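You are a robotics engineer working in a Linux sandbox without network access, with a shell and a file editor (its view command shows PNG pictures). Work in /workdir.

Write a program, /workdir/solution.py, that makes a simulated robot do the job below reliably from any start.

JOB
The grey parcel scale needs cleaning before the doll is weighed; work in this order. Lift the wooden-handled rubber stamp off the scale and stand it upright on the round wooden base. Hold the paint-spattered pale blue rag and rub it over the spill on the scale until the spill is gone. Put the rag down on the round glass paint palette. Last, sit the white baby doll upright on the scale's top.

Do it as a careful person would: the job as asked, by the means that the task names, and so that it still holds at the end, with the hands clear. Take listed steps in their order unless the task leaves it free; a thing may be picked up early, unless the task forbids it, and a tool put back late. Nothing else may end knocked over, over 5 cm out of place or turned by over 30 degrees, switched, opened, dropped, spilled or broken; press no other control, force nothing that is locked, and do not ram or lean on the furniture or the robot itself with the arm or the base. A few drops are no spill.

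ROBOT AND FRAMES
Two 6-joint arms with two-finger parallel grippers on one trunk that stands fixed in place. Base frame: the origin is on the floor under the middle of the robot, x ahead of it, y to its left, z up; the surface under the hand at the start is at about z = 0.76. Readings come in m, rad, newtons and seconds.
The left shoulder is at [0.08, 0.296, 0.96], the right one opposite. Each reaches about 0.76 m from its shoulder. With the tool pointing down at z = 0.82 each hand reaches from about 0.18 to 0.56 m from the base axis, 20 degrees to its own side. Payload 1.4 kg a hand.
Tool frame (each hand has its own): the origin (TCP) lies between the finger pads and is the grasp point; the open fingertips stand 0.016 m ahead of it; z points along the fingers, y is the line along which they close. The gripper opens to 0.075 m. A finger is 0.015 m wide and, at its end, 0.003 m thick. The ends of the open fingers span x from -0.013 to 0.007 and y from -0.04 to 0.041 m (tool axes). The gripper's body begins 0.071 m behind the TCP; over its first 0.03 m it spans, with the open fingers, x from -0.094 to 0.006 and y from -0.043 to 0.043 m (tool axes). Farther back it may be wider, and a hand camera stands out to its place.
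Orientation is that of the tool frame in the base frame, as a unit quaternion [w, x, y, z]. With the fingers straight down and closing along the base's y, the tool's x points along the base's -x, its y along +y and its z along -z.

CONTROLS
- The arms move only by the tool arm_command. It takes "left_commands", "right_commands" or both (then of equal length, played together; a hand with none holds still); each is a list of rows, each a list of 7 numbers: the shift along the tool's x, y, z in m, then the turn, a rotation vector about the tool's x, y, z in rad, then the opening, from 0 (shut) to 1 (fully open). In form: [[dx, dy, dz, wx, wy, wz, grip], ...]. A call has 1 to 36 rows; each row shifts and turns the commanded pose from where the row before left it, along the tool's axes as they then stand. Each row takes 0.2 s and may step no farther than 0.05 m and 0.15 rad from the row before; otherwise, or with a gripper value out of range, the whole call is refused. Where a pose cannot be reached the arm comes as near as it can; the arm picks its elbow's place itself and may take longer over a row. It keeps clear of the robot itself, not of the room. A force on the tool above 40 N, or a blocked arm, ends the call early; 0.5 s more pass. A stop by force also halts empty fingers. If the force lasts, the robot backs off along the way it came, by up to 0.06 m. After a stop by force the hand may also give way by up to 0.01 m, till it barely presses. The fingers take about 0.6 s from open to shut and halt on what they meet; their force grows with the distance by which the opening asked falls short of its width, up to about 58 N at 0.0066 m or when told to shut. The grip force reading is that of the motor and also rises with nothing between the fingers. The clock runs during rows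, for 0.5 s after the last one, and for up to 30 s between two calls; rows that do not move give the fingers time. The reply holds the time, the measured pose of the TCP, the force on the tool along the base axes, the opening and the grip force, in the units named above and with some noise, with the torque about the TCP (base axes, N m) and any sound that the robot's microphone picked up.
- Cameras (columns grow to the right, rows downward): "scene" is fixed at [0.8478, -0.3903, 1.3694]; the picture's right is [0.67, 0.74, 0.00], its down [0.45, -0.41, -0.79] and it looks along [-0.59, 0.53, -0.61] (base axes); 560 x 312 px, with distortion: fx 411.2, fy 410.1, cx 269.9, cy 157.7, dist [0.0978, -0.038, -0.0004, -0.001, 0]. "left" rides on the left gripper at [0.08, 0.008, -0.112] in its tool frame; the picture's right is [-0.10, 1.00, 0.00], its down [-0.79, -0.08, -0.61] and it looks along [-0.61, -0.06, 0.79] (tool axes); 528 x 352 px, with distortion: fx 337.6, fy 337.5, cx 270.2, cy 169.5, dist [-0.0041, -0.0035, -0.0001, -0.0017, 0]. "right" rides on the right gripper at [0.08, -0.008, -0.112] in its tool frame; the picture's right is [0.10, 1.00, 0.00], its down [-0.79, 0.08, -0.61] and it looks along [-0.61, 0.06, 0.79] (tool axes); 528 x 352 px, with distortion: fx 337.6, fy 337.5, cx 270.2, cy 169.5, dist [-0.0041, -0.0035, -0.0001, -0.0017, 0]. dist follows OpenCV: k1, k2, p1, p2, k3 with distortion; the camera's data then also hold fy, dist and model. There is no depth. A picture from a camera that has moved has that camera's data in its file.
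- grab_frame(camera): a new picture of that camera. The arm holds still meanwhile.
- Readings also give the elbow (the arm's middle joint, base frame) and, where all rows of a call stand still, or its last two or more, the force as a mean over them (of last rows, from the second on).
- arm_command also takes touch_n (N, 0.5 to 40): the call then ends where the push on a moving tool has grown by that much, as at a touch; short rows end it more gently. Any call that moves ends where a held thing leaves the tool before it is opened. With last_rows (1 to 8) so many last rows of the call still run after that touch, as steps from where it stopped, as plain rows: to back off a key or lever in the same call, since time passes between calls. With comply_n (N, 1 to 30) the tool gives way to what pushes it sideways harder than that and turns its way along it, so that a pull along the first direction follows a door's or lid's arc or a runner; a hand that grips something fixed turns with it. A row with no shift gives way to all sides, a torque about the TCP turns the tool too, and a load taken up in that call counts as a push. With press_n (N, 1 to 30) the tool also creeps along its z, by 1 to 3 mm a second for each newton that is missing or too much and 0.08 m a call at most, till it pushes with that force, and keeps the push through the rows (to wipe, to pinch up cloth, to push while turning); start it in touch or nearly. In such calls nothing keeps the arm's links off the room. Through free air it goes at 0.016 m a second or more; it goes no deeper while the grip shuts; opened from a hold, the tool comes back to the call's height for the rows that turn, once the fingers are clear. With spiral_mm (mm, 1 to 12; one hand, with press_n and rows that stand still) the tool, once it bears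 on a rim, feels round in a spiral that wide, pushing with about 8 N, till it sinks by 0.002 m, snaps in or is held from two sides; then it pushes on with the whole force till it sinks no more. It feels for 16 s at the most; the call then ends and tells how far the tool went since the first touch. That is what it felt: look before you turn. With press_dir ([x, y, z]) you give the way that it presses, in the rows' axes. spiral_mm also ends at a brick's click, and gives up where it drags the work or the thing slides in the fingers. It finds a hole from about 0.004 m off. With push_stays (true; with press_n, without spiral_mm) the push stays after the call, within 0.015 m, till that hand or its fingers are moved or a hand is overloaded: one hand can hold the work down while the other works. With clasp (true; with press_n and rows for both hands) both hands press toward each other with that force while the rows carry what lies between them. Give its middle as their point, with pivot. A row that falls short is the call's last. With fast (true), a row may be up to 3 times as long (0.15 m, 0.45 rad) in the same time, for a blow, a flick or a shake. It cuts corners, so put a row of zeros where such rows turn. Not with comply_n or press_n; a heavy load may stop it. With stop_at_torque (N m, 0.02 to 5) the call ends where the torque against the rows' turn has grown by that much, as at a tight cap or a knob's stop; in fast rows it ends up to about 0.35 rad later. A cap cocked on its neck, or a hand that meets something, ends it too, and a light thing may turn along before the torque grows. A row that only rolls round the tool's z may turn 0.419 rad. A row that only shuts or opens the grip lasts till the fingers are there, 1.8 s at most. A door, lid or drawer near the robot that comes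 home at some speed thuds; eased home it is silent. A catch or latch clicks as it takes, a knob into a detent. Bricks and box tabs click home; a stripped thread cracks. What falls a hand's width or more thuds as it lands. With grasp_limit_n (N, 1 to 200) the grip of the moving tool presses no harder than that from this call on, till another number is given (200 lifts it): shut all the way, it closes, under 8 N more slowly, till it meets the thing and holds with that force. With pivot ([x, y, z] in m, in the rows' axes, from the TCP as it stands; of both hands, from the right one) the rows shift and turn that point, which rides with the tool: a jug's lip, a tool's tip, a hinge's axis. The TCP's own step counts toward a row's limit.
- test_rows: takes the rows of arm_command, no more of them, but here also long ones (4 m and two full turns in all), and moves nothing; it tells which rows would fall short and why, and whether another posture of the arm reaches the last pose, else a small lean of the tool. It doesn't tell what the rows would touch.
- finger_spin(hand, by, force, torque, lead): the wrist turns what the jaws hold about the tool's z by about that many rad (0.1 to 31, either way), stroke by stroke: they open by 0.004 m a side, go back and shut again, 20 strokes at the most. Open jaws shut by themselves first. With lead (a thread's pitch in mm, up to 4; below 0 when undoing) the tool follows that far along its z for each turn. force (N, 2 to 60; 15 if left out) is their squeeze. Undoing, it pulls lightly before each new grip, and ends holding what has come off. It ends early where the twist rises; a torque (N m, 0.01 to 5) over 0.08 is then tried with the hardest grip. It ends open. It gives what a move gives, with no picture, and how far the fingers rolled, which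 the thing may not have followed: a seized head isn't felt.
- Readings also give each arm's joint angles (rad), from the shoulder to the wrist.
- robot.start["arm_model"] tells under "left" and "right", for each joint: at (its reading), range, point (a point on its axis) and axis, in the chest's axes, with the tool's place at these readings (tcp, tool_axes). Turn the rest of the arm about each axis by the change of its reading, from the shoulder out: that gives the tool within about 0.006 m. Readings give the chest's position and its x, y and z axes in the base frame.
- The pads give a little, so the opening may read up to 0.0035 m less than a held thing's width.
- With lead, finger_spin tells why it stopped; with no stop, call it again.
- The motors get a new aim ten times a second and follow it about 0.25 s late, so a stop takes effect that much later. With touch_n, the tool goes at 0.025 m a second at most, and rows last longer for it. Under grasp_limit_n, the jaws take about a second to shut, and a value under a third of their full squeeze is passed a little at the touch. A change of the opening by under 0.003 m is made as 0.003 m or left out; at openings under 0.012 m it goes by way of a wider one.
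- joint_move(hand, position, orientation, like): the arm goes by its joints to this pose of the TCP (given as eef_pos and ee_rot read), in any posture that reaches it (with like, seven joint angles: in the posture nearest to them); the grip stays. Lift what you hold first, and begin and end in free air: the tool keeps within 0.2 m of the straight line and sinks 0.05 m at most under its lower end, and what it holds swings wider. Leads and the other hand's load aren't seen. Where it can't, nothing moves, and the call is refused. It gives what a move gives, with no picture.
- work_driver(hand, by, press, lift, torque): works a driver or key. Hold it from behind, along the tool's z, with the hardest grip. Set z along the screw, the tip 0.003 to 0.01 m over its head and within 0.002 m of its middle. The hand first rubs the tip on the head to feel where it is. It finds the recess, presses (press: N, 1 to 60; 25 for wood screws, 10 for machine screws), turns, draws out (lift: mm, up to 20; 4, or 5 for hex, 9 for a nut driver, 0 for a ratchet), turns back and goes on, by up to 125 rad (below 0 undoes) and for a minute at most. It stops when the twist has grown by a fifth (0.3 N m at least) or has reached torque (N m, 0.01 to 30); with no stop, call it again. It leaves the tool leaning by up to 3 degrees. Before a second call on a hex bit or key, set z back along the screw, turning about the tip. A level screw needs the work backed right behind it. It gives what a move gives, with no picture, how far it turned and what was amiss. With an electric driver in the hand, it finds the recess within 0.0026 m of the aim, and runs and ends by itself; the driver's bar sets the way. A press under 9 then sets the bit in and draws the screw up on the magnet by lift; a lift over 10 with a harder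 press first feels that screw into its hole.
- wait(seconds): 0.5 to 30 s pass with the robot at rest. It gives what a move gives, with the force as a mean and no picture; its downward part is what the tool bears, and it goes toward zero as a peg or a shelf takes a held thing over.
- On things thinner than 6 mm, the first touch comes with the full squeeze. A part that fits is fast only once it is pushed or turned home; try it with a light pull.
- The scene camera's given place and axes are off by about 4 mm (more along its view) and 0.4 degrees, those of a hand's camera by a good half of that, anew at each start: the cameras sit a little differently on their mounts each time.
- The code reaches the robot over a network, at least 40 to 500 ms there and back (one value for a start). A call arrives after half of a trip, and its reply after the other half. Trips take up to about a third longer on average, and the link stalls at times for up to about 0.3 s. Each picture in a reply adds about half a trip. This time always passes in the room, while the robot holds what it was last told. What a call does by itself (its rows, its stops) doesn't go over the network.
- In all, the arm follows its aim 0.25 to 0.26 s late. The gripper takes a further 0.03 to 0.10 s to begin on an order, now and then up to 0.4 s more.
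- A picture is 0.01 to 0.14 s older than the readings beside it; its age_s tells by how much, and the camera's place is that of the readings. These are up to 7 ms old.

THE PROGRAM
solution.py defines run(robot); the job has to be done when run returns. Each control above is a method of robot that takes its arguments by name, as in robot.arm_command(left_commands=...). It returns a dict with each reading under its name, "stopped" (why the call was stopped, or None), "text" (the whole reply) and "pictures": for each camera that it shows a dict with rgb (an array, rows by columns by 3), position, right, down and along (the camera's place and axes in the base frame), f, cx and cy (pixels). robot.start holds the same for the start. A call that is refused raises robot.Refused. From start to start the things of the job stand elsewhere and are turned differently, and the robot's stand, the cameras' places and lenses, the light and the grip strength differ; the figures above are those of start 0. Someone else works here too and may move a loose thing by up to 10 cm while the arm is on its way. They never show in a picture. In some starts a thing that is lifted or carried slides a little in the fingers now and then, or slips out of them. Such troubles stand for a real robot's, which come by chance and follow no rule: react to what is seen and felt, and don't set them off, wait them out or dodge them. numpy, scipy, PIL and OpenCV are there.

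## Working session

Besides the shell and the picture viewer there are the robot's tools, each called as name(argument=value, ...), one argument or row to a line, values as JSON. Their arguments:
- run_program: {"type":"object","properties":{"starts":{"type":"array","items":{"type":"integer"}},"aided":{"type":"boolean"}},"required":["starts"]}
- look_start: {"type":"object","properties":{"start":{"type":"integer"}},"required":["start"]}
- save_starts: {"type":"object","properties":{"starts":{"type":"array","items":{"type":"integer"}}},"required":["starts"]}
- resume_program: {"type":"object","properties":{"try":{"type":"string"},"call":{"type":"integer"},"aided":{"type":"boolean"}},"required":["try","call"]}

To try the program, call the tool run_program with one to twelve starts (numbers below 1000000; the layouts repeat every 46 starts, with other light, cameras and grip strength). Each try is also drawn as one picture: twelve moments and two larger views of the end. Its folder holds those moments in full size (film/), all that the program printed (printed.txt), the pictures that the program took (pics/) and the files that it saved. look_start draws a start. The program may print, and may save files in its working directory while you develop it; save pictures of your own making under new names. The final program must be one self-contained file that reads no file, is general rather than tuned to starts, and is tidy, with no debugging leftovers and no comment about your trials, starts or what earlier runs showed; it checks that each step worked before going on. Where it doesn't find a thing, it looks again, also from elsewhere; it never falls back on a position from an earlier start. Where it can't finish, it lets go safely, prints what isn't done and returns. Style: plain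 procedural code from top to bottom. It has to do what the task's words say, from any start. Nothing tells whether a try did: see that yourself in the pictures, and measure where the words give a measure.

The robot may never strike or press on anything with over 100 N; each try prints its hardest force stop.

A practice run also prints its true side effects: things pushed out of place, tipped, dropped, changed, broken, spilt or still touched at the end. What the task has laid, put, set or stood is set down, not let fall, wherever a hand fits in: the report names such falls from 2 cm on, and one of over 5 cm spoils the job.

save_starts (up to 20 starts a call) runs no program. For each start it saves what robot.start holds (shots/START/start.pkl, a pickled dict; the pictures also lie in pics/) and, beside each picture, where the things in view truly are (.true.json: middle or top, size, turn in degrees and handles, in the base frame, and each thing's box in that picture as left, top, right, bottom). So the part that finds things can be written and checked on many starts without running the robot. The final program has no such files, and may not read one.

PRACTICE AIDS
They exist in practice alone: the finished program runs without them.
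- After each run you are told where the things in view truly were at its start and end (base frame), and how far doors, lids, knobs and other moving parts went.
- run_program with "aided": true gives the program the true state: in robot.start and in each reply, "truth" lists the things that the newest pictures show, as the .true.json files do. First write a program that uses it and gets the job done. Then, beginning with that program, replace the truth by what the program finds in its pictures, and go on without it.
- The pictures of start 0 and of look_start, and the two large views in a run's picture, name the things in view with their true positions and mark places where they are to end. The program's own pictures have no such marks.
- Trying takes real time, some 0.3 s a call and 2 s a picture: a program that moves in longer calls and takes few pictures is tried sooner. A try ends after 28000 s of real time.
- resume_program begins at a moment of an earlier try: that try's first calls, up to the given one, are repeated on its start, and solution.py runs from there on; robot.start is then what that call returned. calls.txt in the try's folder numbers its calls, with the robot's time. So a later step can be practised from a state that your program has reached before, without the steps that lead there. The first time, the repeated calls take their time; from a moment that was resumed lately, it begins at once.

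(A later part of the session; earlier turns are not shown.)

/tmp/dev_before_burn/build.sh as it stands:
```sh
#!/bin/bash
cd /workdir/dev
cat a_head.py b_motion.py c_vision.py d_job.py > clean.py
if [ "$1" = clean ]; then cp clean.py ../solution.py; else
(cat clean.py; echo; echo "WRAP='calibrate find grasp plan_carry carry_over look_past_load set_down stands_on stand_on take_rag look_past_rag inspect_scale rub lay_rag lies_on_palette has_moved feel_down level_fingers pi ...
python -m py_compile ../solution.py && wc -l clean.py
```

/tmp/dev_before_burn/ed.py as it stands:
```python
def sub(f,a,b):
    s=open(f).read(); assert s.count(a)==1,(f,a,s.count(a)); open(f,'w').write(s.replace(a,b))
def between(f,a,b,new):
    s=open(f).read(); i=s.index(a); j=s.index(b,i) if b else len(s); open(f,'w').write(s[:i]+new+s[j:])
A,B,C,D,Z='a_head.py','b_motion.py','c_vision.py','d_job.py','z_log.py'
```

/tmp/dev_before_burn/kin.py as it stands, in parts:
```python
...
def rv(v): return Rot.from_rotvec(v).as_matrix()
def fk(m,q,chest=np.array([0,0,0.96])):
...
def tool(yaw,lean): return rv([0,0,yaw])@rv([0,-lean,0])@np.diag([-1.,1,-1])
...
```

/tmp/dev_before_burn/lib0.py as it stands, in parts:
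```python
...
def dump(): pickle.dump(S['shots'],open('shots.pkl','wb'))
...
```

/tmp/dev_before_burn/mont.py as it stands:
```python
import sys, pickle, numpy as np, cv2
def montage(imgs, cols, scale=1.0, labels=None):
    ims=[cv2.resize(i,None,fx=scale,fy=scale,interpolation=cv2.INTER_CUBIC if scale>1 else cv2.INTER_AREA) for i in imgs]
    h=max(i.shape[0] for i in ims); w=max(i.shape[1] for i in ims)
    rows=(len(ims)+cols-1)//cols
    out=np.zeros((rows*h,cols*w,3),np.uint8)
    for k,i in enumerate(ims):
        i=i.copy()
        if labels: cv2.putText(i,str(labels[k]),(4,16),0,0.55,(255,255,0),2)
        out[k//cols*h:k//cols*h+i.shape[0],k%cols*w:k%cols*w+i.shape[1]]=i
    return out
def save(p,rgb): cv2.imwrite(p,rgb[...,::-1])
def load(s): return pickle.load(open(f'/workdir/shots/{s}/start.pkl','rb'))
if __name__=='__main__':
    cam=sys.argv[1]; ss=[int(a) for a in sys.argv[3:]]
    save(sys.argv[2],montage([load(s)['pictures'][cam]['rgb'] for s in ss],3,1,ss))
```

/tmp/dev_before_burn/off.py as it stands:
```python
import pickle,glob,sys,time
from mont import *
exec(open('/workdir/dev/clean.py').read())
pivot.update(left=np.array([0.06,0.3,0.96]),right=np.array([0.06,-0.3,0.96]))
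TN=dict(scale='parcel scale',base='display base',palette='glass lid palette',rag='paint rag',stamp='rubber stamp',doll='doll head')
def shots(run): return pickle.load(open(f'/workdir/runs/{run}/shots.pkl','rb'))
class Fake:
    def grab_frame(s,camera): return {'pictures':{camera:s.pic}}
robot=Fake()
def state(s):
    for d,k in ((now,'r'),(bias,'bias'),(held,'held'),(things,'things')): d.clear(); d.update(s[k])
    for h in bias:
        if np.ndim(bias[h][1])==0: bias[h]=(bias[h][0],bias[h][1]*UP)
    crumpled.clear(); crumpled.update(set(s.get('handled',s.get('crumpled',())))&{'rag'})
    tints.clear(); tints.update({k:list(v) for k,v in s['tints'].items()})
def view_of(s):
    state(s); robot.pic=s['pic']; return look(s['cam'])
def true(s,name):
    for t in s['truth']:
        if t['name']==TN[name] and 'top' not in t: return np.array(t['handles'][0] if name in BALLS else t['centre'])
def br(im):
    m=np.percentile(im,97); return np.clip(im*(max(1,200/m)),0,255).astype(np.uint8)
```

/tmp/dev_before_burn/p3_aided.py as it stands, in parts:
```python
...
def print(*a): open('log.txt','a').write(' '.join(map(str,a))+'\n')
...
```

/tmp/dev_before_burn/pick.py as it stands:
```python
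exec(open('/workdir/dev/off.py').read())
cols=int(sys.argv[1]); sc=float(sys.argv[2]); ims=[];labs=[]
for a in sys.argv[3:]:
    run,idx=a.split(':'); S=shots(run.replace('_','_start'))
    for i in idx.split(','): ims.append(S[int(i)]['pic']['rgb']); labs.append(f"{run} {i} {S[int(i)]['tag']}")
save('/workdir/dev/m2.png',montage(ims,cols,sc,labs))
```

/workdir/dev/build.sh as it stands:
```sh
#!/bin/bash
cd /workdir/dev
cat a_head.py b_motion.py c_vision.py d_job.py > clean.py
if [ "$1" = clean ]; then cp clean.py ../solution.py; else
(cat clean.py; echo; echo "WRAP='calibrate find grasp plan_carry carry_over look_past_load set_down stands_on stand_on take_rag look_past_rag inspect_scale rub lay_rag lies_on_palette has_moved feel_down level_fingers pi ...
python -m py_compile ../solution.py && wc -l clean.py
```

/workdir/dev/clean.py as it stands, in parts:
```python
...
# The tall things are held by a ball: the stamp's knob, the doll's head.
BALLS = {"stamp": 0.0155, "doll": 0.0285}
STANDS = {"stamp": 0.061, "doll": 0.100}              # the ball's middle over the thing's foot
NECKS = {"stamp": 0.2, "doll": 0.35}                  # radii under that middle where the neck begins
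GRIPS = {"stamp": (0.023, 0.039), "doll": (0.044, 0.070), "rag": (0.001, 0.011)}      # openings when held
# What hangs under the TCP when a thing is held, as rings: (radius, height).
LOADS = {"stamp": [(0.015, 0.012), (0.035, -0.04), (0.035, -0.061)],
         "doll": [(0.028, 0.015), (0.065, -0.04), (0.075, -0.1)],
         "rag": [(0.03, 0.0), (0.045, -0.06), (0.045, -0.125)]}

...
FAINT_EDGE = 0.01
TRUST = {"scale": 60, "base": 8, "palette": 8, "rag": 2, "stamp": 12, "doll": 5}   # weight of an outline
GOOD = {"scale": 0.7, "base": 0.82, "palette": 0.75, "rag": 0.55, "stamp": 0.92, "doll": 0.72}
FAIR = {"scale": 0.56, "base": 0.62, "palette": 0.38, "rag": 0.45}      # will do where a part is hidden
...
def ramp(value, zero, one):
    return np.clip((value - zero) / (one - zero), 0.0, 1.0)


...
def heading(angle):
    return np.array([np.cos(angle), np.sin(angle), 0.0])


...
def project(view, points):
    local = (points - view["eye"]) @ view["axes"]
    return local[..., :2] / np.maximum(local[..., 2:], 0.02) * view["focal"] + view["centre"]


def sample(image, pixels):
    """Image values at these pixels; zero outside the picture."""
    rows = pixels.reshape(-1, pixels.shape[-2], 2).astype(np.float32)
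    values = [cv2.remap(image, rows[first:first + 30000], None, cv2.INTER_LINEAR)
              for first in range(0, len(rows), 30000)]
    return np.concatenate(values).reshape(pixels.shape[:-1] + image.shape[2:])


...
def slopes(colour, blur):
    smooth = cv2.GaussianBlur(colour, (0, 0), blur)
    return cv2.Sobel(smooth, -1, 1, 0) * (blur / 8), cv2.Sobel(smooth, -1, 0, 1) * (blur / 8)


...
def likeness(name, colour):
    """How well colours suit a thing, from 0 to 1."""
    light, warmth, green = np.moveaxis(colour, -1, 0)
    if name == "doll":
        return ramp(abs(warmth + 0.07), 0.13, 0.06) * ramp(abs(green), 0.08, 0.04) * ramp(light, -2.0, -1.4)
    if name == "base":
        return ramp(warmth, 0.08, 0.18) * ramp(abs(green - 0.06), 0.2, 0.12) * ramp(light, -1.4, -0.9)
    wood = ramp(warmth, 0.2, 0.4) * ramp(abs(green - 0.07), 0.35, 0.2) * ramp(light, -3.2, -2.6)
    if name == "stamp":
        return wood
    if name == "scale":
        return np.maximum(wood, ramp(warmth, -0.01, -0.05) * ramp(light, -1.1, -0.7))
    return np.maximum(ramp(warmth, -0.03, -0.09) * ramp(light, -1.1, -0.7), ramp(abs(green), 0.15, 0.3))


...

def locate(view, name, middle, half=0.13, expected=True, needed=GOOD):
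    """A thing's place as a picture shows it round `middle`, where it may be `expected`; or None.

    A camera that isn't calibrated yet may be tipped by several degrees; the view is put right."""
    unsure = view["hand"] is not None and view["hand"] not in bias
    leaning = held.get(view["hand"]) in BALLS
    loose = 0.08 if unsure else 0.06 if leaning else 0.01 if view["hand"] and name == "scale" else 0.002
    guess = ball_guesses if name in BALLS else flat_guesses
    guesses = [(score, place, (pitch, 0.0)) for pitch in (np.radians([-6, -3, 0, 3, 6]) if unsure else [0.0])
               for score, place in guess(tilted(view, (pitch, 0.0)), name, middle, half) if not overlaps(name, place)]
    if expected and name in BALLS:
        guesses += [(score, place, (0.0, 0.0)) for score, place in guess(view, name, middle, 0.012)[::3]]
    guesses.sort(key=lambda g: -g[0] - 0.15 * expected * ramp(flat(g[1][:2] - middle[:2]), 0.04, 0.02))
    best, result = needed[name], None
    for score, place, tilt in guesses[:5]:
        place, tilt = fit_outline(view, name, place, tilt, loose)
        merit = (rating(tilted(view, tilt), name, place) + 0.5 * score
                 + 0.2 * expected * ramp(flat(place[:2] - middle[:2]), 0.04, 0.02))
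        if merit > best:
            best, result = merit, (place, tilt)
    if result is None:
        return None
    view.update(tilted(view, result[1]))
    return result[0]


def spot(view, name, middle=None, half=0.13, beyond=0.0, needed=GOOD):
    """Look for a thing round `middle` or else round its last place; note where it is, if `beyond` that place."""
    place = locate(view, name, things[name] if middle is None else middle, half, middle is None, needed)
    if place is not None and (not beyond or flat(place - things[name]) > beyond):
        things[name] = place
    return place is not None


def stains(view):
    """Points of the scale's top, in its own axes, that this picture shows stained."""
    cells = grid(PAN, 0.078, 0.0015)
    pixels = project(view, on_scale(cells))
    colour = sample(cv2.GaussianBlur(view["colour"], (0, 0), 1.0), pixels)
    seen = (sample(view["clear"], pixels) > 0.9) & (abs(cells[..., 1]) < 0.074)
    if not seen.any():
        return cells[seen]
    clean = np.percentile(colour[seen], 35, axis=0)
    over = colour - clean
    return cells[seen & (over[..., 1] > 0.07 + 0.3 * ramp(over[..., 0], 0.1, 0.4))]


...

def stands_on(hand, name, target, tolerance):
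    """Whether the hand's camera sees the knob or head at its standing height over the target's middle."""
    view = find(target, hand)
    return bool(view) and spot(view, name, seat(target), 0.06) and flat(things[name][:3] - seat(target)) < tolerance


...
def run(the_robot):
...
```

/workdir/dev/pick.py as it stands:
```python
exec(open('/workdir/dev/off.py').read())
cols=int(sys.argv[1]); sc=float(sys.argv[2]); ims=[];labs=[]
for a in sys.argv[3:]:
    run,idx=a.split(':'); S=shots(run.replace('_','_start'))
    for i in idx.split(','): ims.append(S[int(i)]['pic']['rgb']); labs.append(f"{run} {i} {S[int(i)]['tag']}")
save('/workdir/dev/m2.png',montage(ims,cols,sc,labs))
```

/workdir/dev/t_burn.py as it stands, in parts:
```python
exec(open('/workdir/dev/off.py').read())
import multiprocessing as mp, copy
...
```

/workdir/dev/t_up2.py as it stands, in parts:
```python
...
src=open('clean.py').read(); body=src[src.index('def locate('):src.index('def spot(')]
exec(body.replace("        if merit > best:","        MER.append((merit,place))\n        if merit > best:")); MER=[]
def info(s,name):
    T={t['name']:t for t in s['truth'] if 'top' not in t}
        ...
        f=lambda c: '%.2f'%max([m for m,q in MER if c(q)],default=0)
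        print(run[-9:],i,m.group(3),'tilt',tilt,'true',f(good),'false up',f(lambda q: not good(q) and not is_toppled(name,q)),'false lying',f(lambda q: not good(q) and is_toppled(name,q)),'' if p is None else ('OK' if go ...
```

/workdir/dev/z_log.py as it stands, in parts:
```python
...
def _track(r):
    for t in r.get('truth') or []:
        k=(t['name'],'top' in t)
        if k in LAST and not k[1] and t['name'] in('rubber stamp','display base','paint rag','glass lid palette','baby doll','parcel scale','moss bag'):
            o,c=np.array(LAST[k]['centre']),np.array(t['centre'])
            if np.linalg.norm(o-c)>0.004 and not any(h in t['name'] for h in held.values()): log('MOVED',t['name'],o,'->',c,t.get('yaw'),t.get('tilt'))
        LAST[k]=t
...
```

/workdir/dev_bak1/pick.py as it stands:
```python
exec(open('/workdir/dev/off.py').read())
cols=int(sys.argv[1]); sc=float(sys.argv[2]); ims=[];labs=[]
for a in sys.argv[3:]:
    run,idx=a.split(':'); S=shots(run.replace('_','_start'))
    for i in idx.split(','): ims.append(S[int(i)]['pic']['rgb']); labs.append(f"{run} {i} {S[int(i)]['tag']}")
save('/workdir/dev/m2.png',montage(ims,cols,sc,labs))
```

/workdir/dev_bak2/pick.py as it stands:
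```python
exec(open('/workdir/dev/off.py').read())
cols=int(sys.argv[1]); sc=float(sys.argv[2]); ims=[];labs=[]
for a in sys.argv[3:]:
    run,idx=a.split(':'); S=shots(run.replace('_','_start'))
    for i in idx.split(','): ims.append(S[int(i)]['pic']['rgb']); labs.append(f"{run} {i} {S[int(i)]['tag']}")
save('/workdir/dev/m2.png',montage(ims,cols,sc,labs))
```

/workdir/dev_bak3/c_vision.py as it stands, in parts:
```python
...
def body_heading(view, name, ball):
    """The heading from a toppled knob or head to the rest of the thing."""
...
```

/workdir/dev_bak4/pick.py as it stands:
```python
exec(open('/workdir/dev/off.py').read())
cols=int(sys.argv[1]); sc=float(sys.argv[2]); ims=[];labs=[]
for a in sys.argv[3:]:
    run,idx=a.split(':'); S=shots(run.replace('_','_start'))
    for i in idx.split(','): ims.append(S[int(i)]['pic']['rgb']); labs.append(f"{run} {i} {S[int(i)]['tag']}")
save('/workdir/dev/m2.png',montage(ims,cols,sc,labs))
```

```bash
cd /workdir/dev; cat > kin2.py <<'E'
from kin import *
m=load(3146)['arm_model']['right']
P=np.array(m['point']); AT=np.array(m['at']); RG=np.array(m['range'])[[0,1,3,4,5,6]]
L1=np.linalg.norm(P[3]-P[1]); L2=np.linalg.norm(P[4]-P[3])
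def rad(p): return np.hypot(p[0]-0.06,p[1]+0.3)
a1=np.arctan2(rad(P[3])-rad(P[1]),P[3][2]-P[1][2]); a2=np.arctan2(rad(P[4])-rad(P[3]),P[4][2]-P[3][2])
O2=a1-AT[1]; O3=(a2-a1)-AT[3]; O4=(np.pi-a2)-AT[4]
def cik(p,R):
    "p relative to the pivot (z from the shoulder); joints, and least margin"
    W=p+R@np.array([-0.044,0,-0.166]); j1=np.arctan2(W[1],W[0]); Q=rv([0,0,-j1])@R; z=Q[:,2]
    j5=np.arcsin(np.clip(z[1],-1,1)); pit=np.arctan2(z[0],z[2])%(2*np.pi)
    d=np.array([np.sin(pit),0,np.cos(pit)]); xn=np.array([np.cos(pit),0,-np.sin(pit)]); yn=np.cross(z,xn)
    roll=np.arctan2(Q[:,0]@yn,Q[:,0]@xn)
    w=np.array([np.hypot(W[0],W[1])-0.02,0,W[2]])-0.074*d; D=np.linalg.norm(w)
    c=(D*D-L1*L1-L2*L2)/(2*L1*L2)
    if abs(c)>1: return None,-1
    e=np.arccos(c); s=np.arctan2(w[0],w[2])-np.arctan2(L2*np.sin(e),L1+L2*np.cos(e))
    q=np.array([j1,s-O2,e-O3,pit-s-e-O4,np.pi/2+j5,roll])
    mg=np.minimum(q-RG[:,0],RG[:,1]-q); return q,min(mg.min(),(0.5-D)*10)
if __name__=='__main__':
    print(L1,L2,O2,O3,O4)
    rng=np.random.default_rng(0)
    for k in range(5):
        q=np.array([rng.uniform(-1,1),rng.uniform(0,1),0,rng.uniform(1,2),rng.uniform(-1,1),rng.uniform(0.6,2.5),rng.uniform(-2,2)])
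        p,R,_,_=fk(m,q); print(q[[0,1,3,4,5,6]].round(2),cik(p-(0.06,-0.3,0.96),R)[0].round(2))
E
python kin2.py
cat > t_cover.py <<'E'
from kin2 import *
UP=np.array([0,0,1.]); hd=lambda a: np.array([np.cos(a),np.sin(a),0])
def ok(p,R,mg=0.06): return cik(p,R)[1]>mg
print('T1: feasible leans toward the body (deg) by flip 0 / flip pi')
for r in (0.18,0.24,0.3,0.36,0.42,0.48,0.54):
    row=[]
    for phi in range(0,181,30):
        t=np.radians(phi); lv=np.cross(UP,hd(t)); H=np.array([r,0,0.795-0.96]); c=[]
        for flip in (0,np.pi):
            g=[l for l in range(-40,61,5) if all(ok(H+s,R) for R in [rv(-np.radians(l)*lv)@tool(t+flip,0)] for s in (0,-0.095*R[:,2],0.1*UP))]
            c.append(f"{g[0]}..{g[-1]}" if g else '-')
        row.append(f"{phi}:"+'/'.join(c))
    print(r,*row)
print('T2: yaws feasible, flip pi (natural) / flip 0 (rolled over)')
for r in (0.25,0.3,0.35,0.42,0.48,0.54,0.6):
    row=[]
    for a in (45,55,65,75,85):
        c=[]
        for roll in (0,np.pi):
            g=[y for y in range(0,181,10) if all(ok(np.array([r,0,z-0.96]),tool(np.radians(y),np.radians(a))@rv([0,0,roll])) for z in (0.86,0.91))]
            c.append(f"{g[0]}..{g[-1]}" if g else '-')
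        row.append(f"{a}:"+'/'.join(c))
    print(r,*row)
E
python t_cover.py
```

```text
0.2639703771259192 0.2522858894191271 -0.00017387133177038105 -0.24002603433441116 0.24457255925597465
[ 0.27  0.27  1.04 -0.97  2.15  1.65] [ 0.27  0.27  1.04 -0.97  1.    1.65]
[ 0.21  0.73  1.54  0.87  2.15 -1.99] [ 0.21  0.73  1.54  0.86  0.99 -1.99]
[ 0.71  0.03  1.73 -0.65  2.24  0.17] [ 0.71  0.03  1.73 -0.65  0.9   0.17]
[-0.4   0.42  1.03 -0.75  1.87  0.59] [-0.4   0.42  1.03 -0.75  1.27  0.59]
[0.23 0.38 2.   0.96 1.9  0.6 ] [0.23 0.38 2.   0.96 1.24 0.6 ]
T1: feasible leans toward the body (deg) by flip 0 / flip pi
0.18 0:-35..30/- 30:-40..30/- 60:-40..40/-5..60 90:-40..25/-25..60 120:-40..5/-40..50 150:-/-30..40 180:-/-30..35
0.24 0:-25..40/- 30:-30..50/- 60:-40..50/0..60 90:-40..30/-30..60 120:-40..0/-40..40 150:-/-40..30 180:-/-40..25
0.3 0:-15..45/- 30:-20..60/- 60:-30..60/0..60 90:-40..30/-30..55 120:-40..0/-40..30 150:-/-40..20 180:-/-40..15
0.36 0:-10..55/- 30:-10..60/- 60:-20..60/0..60 90:-40..35/-35..50 120:-40..0/-40..20 150:-/-40..10 180:-/-40..10
0.42 0:0..60/- 30:-5..60/- 60:-10..60/0..60 90:-40..40/-40..40 120:-40..0/-40..10 150:-/-40..5 180:-/-40..0
0.48 0:15..60/- 30:15..60/- 60:15..60/5..60 90:5..10/-10..-5 120:-40..-5/-40..-15 150:-/-40..-15 180:-/-40..-15
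0.54 0:25..60/- 30:30..60/- 60:40..60/20..60 90:-/- 120:-40..-20/-40..-40 150:-/-40..-30 180:-/-40..-25
T2: yaws feasible, flip pi (natural) / flip 0 (rolled over)
0.25 45:0..80/40..110 55:20..70/40..100 65:40..60/40..90 75:40..60/50..80 85:-/50..60
0.3 45:0..90/50..100 55:0..80/50..90 65:20..70/50..90 75:30..60/50..80 85:50..50/60..60
0.35 45:0..90/50..100 55:0..80/50..90 65:0..70/60..80 75:0..70/60..80 85:50..60/-
0.42 45:0..90/60..90 55:0..80/60..80 65:0..80/60..80 75:0..70/60..70 85:40..60/70..70
0.48 45:0..80/60..80 55:0..80/60..80 65:0..70/60..80 75:0..70/70..70 85:0..60/-
0.54 45:0..60/60..60 55:0..60/60..70 65:0..70/70..70 75:0..70/70..70 85:0..70/-
0.6 45:0..30/- 55:0..50/- 65:0..50/- 75:0..60/- 85:0..60/-
```

```bash
cd /workdir; cp -r dev dev_bak5; rm -f dev_bak5/*.pkl dev_bak5/*.png; cd dev; python - <<'E'
exec(open('ed.py').read())
sub(A,'''BALLS = {"stamp": 0.0155, "doll": 0.0285}
STANDS = {"stamp": 0.061, "doll": 0.100}              # the ball's middle over the thing's foot
NECKS = {"stamp": 0.2, "doll": 0.35}                  # radii under that middle where the neck begins
GRIPS = {"stamp": (0.023, 0.039), "doll": (0.044, 0.070), "rag": (0.001, 0.011)}      # openings when held
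''','''FALLEN = "fallen doll"
BALLS = {"stamp": 0.0155, "doll": 0.0285, FALLEN: 0.0285}
STANDS = {"stamp": 0.061, "doll": 0.100, FALLEN: 0.032}       # the ball's middle over the surface
NECKS = {"stamp": 0.2, "doll": 0.35, FALLEN: 1.0}             # radii under that middle where the neck begins
GRIPS = {"stamp": (0.023, 0.039), "doll": (0.044, 0.070), FALLEN: (0.044, 0.070), "rag": (0.001, 0.011)}
''')
sub(A,'''         "rag": [(0.03''','''         FALLEN: [(0.1, 0.03), (0.12, -0.04), (0.08, -0.11)],
         "rag": [(0.03''')
sub(A,'"stamp": 12, "doll": 5}   # weight of an outline','"stamp": 12, "doll": 5, FALLEN: 5}')
sub(A,'"stamp": 0.92, "doll": 0.72}','"stamp": 0.92, "doll": 0.72, FALLEN: 0.72}')
sub(C,'    if name == "doll":\n        return ramp(abs','    if name in ("doll", FALLEN):\n        return ramp(abs')
sub(C,'''def stains(view):''','''def body_heading(view, head):
    """The heading from the fallen doll's head to its body, which is white and full of shading."""
    across, down = slopes(view["colour"], 1.5)
    shading = cv2.blur(ramp(np.sqrt((across ** 2 + down ** 2).sum(2)), 0.004, 0.015), (9, 9))
    angles = np.arange(72) * np.pi / 36
    rays = np.array([head + np.outer(np.linspace(0.035, 0.09, 12), heading(angle)) for angle in angles])
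    scores = sample(likeness(FALLEN, view["colour"]) * shading * view["clear"], project(view, rays)).mean(1)
    return angles[(np.exp(8 * np.cos(angles - angles[:, None])) @ scores).argmax()]


def stains(view):''')
E
./build.sh >/dev/null; cat > t_fall.py <<'E'
exec(open('/workdir/dev/off.py').read())
import os,re,multiprocessing as mp
cv2.setNumThreads(1)
src=open('clean.py').read(); body=src[src.index('def locate('):src.index('def spot(')]
exec(body.replace("        if merit > best:","        MER.append((merit,place))\n        if merit > best:")); MER=[]
def info(s,run,i):
    if run=='046_start3146':
        return (np.array([0.259,-0.217,0.793]),np.array([0.305,-0.173,0.785]),84) if i>=35 else (np.array([0.378,-0.167,0.86]),np.array([0.377,-0.168,0.795]),0)
    T={t['name']:t for t in s['truth'] if 'top' not in t}
    if 'doll head' not in T or 'baby doll' not in T: return None
    return np.array(T['doll head']['centre']),np.array(T['baby doll']['centre']),T['baby doll']['tilt']
def job(run):
    S=shots(run); prev=None; out=[]
    for i,s in enumerate(S):
        I=info(s,run,i)
        if I is None or 'doll' in s['held'].values() or s['held'] or s['cam']=='scene' or s['cam'] not in s['bias']: continue
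        ball,bd,tilt=I
        if run[:3] in ('029','033','045') and not s['tag'].endswith(('find','stands_on')): continue
        v=view_of(s); px=project(v,ball)
        if not (30<px[0]<500 and 20<px[1]<260) or sample(v['clear'],px[None,None])[0,0]<0.9: continue
        key=np.r_[ball,v['eye']]
        if prev is not None and np.abs(key-prev).max()<0.015: continue
        prev=key; res={}
        for name in ('doll',FALLEN):
            MER.clear(); locate(dict(v),name,ball+(0.03,-0.03,0),0.16,False); res[name]=list(MER)
        good=lambda q: np.linalg.norm(q[:3]-ball)<0.025
        mine=FALLEN if tilt>30 else 'doll'
        t=max([(m,q) for m,q in res[mine] if good(q)],default=(0,None),key=lambda x:x[0])
        fu=max([m for m,q in res['doll'] if not good(q)],default=0); fl=max([m for m,q in res[FALLEN] if not good(q)],default=0)
        he=None
        if tilt>30 and t[1] is not None: he=round((np.degrees(body_heading(v,t[1][:3])-np.arctan2(*(bd-ball)[1::-1]))+180)%360-180)
        out.append((run,i,s['cam'],tilt,round(np.linalg.norm(ball-v['eye']),2),round(t[0],2),round(fu,2),round(fl,2),he,px.round().astype(int).tolist()))
    return out
runs=[r.split('/')[-2] for a in sys.argv[1:] for r in sorted(glob.glob(f'/workdir/runs/{a}*/shots.pkl'))]
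with mp.Pool() as P: R=sum(P.map(job,runs,1),[])
pickle.dump(R,open('fall.pkl','wb'))
for r in R:
    if r[3]>30: print(r[0][4:].replace('start',''),*[float(x) if isinstance(x,np.floating) else x for x in r[1:]])
U=np.array([r[5:8] for r in R if r[3]<=30]); print('upright n',len(U),'true pct',np.percentile(U[:,0],[2,10,50]),'false lying',np.percentile(U[:,2],[50,90,98,100]), 'lying>true',(U[:,2]>U[:,0]).sum())
E
time python t_fall.py 015 023 024 046_start3146 045 033
```

```text
2300 25 right 84 0.33 0.51 0.39 0.61 16 [263, 108]
2300 26 right 84 0.36 0.54 0.57 0.59 11 [257, 162]
2300 27 right 84 0.33 0.28 0.26 0.33 -39 [208, 108]
2303 35 right 98 0.41 0.49 0.66 0.49 6 [254, 139]
2303 36 right 98 0.44 0 0.62 0.49 None [254, 166]
2303 37 right 98 0.41 0.5 0.72 0.37 6 [220, 128]
2305 44 right 102 0.45 0 0.58 0.49 None [294, 203]
2305 45 right 102 0.43 0 0.74 0.5 None [259, 138]
2305 46 right 102 0.46 0 0.72 0.51 None [256, 168]
2305 47 right 102 0.43 0 0.45 0.48 None [217, 129]
2307 39 right 84 0.33 1.03 0.59 0.41 -2 [261, 106]
2307 40 right 84 0.37 0.78 0.52 0.38 3 [255, 166]
2307 41 right 84 0.33 0.89 0.44 0.43 -2 [213, 101]
2310 54 right 86 0.4 0.55 0.4 0.41 -5 [236, 217]
2310 55 right 86 0.37 0.57 0.65 0.47 -5 [257, 149]
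2310 56 right 86 0.41 0 0.64 0.59 None [256, 182]
2310 57 right 86 0.37 0 0.69 0.53 None [216, 143]
2307 4 right 84 0.32 0.96 0.5 0.38 -2 [203, 79]
2307 5 right 84 0.33 1.04 0.57 0.28 -2 [277, 108]
2307 6 right 84 0.22 1.07 0.53 0.23 48 [249, 53]
2346 38 right 48 0.27 0.77 0.73 0.79 24 [326, 34]
2346 43 right 48 0.39 0.47 0.62 0.51 139 [476, 196]
2346 52 left 49 0.31 0 0.53 0.72 None [30, 48]
2346 53 left 49 0.27 0 0.4 0.66 None [295, 90]
2346 57 left 50 0.35 0 0.46 0.5 None [111, 167]
2346 60 left 50 0.28 0 0.49 0.6 None [205, 87]
2348 29 right 84 0.34 0.72 0.44 0.16 -28 [126, 36]
2348 31 right 84 0.35 0 0.46 0.5 None [165, 104]
2348 32 right 84 0.35 0.67 0.3 0.3 -23 [103, 39]
2348 33 right 84 0.34 0.75 0.68 0.32 -13 [252, 116]
2348 34 left 84 0.22 0.85 0.35 0.38 32 [274, 83]
2348 35 left 84 0.18 0.65 0.38 0.26 22 [268, 114]
2348 38 left 84 0.13 0.57 0.0 0.41 157 [273, 154]
2348 39 right 63 0.35 1.09 0.55 0.49 -19 [197, 137]
2348 41 right 63 0.34 1.03 0.66 0.52 -4 [252, 145]
2348 42 left 63 0.23 0.79 0.42 0.34 36 [280, 78]
2348 43 left 63 0.18 0.75 0.12 0.74 -9 [300, 102]
2348 44 left 63 0.13 0 0.21 0.66 None [308, 167]
2348 46 right 102 0.5 0 0.64 0.54 None [186, 204]
2348 60 left 102 0.36 0.62 0.49 0.46 42 [265, 112]
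2348 62 left 102 0.22 0.61 0.81 0.42 62 [267, 72]
2348 63 left 102 0.18 0.5 0.32 0.31 52 [264, 107]
2348 64 left 102 0.13 0 0.0 0.65 None [259, 163]
2348 65 right 63 0.34 0.83 0.54 0.84 -15 [197, 125]
2348 67 right 63 0.34 0.82 0.52 0.43 -10 [252, 144]
2348 68 left 63 0.23 0.67 0.49 0.47 10 [281, 91]
2348 69 left 63 0.19 0.65 0.43 0.67 -20 [282, 132]
2348 70 left 63 0.17 0.89 0.45 0.72 -15 [304, 102]
2348 71 left 63 0.13 0 0.55 0.81 None [306, 161]
2350 41 right 64 0.28 0.92 0.59 0.41 -4 [283, 61]
2350 43 right 64 0.3 0.93 0.59 0.37 -19 [297, 97]
2350 44 left 64 0.22 0.35 0.76 0.42 -9 [263, 64]
2350 45 left 64 0.18 0 0.46 0.55 None [263, 109]
2350 46 right 64 0.29 0.92 0.61 0.38 1 [284, 51]
2350 47 right 64 0.3 0.96 0.71 0.85 -39 [265, 127]
2350 48 left 64 0.22 0.81 0.52 0.53 11 [263, 70]
2350 49 left 64 0.17 0 0.22 0.6 None [266, 94]
2350 50 right 64 0.28 0.92 0.61 0.39 -4 [281, 61]
2350 51 right 64 0.31 0.98 0.73 0.29 -44 [271, 129]
2350 52 left 64 0.22 0.81 0.58 0.51 11 [265, 76]
2350 53 left 64 0.17 0 0.19 0.67 None [267, 92]
2350 54 right 64 0.28 0.92 0.57 0.42 1 [282, 56]
2350 55 right 64 0.31 0.97 0.71 0.35 -49 [274, 138]
2350 56 left 64 0.22 0.86 0.59 0.52 16 [264, 75]
2350 57 left 64 0.17 0 0.18 0.63 None [268, 92]
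2350 58 right 64 0.29 0.93 0.56 0.43 1 [285, 53]
2350 59 right 64 0.31 0.97 0.75 0.83 -44 [268, 133]
2350 60 left 64 0.22 0.84 0.59 0.51 11 [263, 68]
2350 61 left 64 0.17 0 0.37 0.65 None [265, 89]
2350 62 right 64 0.29 0.93 0.59 0.39 1 [289, 53]
2350 63 right 64 0.31 0.98 0.73 0.28 -44 [269, 138]
2350 64 left 64 0.22 0.84 0.51 0.49 16 [263, 74]
2350 65 left 64 0.17 0 0.14 0.63 None [260, 91]
2353 35 right 86 0.35 0.82 0.62 0.39 22 [133, 91]
2353 36 right 86 0.34 1.02 0.65 0.4 -8 [266, 124]
2353 37 right 86 0.22 1.09 0.41 0.19 37 [263, 54]
2353 38 right 86 0.18 0.98 0.34 0.26 22 [284, 85]
2353 39 right 86 0.13 0.8 0.24 0.26 7 [297, 146]
2353 41 right 86 0.33 0.95 0.55 0.3 -1 [226, 111]
2353 42 right 86 0.34 1.03 0.6 0.4 -1 [275, 121]
3146 40 right 84 0.3 0.89 0.38 0.42 1 [256, 22]
3146 43 right 84 0.33 1.15 0.59 0.46 1 [229, 89]
3146 45 right 84 0.33 1.03 0.51 0.31 -34 [329, 99]
3146 49 right 84 0.34 0.85 0.45 0.5 -19 [444, 43]
upright n 183 true pct [0.   0.65 0.92] false lying [0.45   0.57   0.7172 0.75  ] lying>true 9
real	3m8.082s
user	5m46.313s
sys	0m15.214s
```

```bash
cd /workdir/dev; python pick.py 4 0.85 015_2300:25 015_2303:35 015_2305:45 015_2307:39 015_2310:55 024_2348:33,41,60 024_2350:47,43 024_2353:36 024_2346:38
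```

```text
(no output)
```

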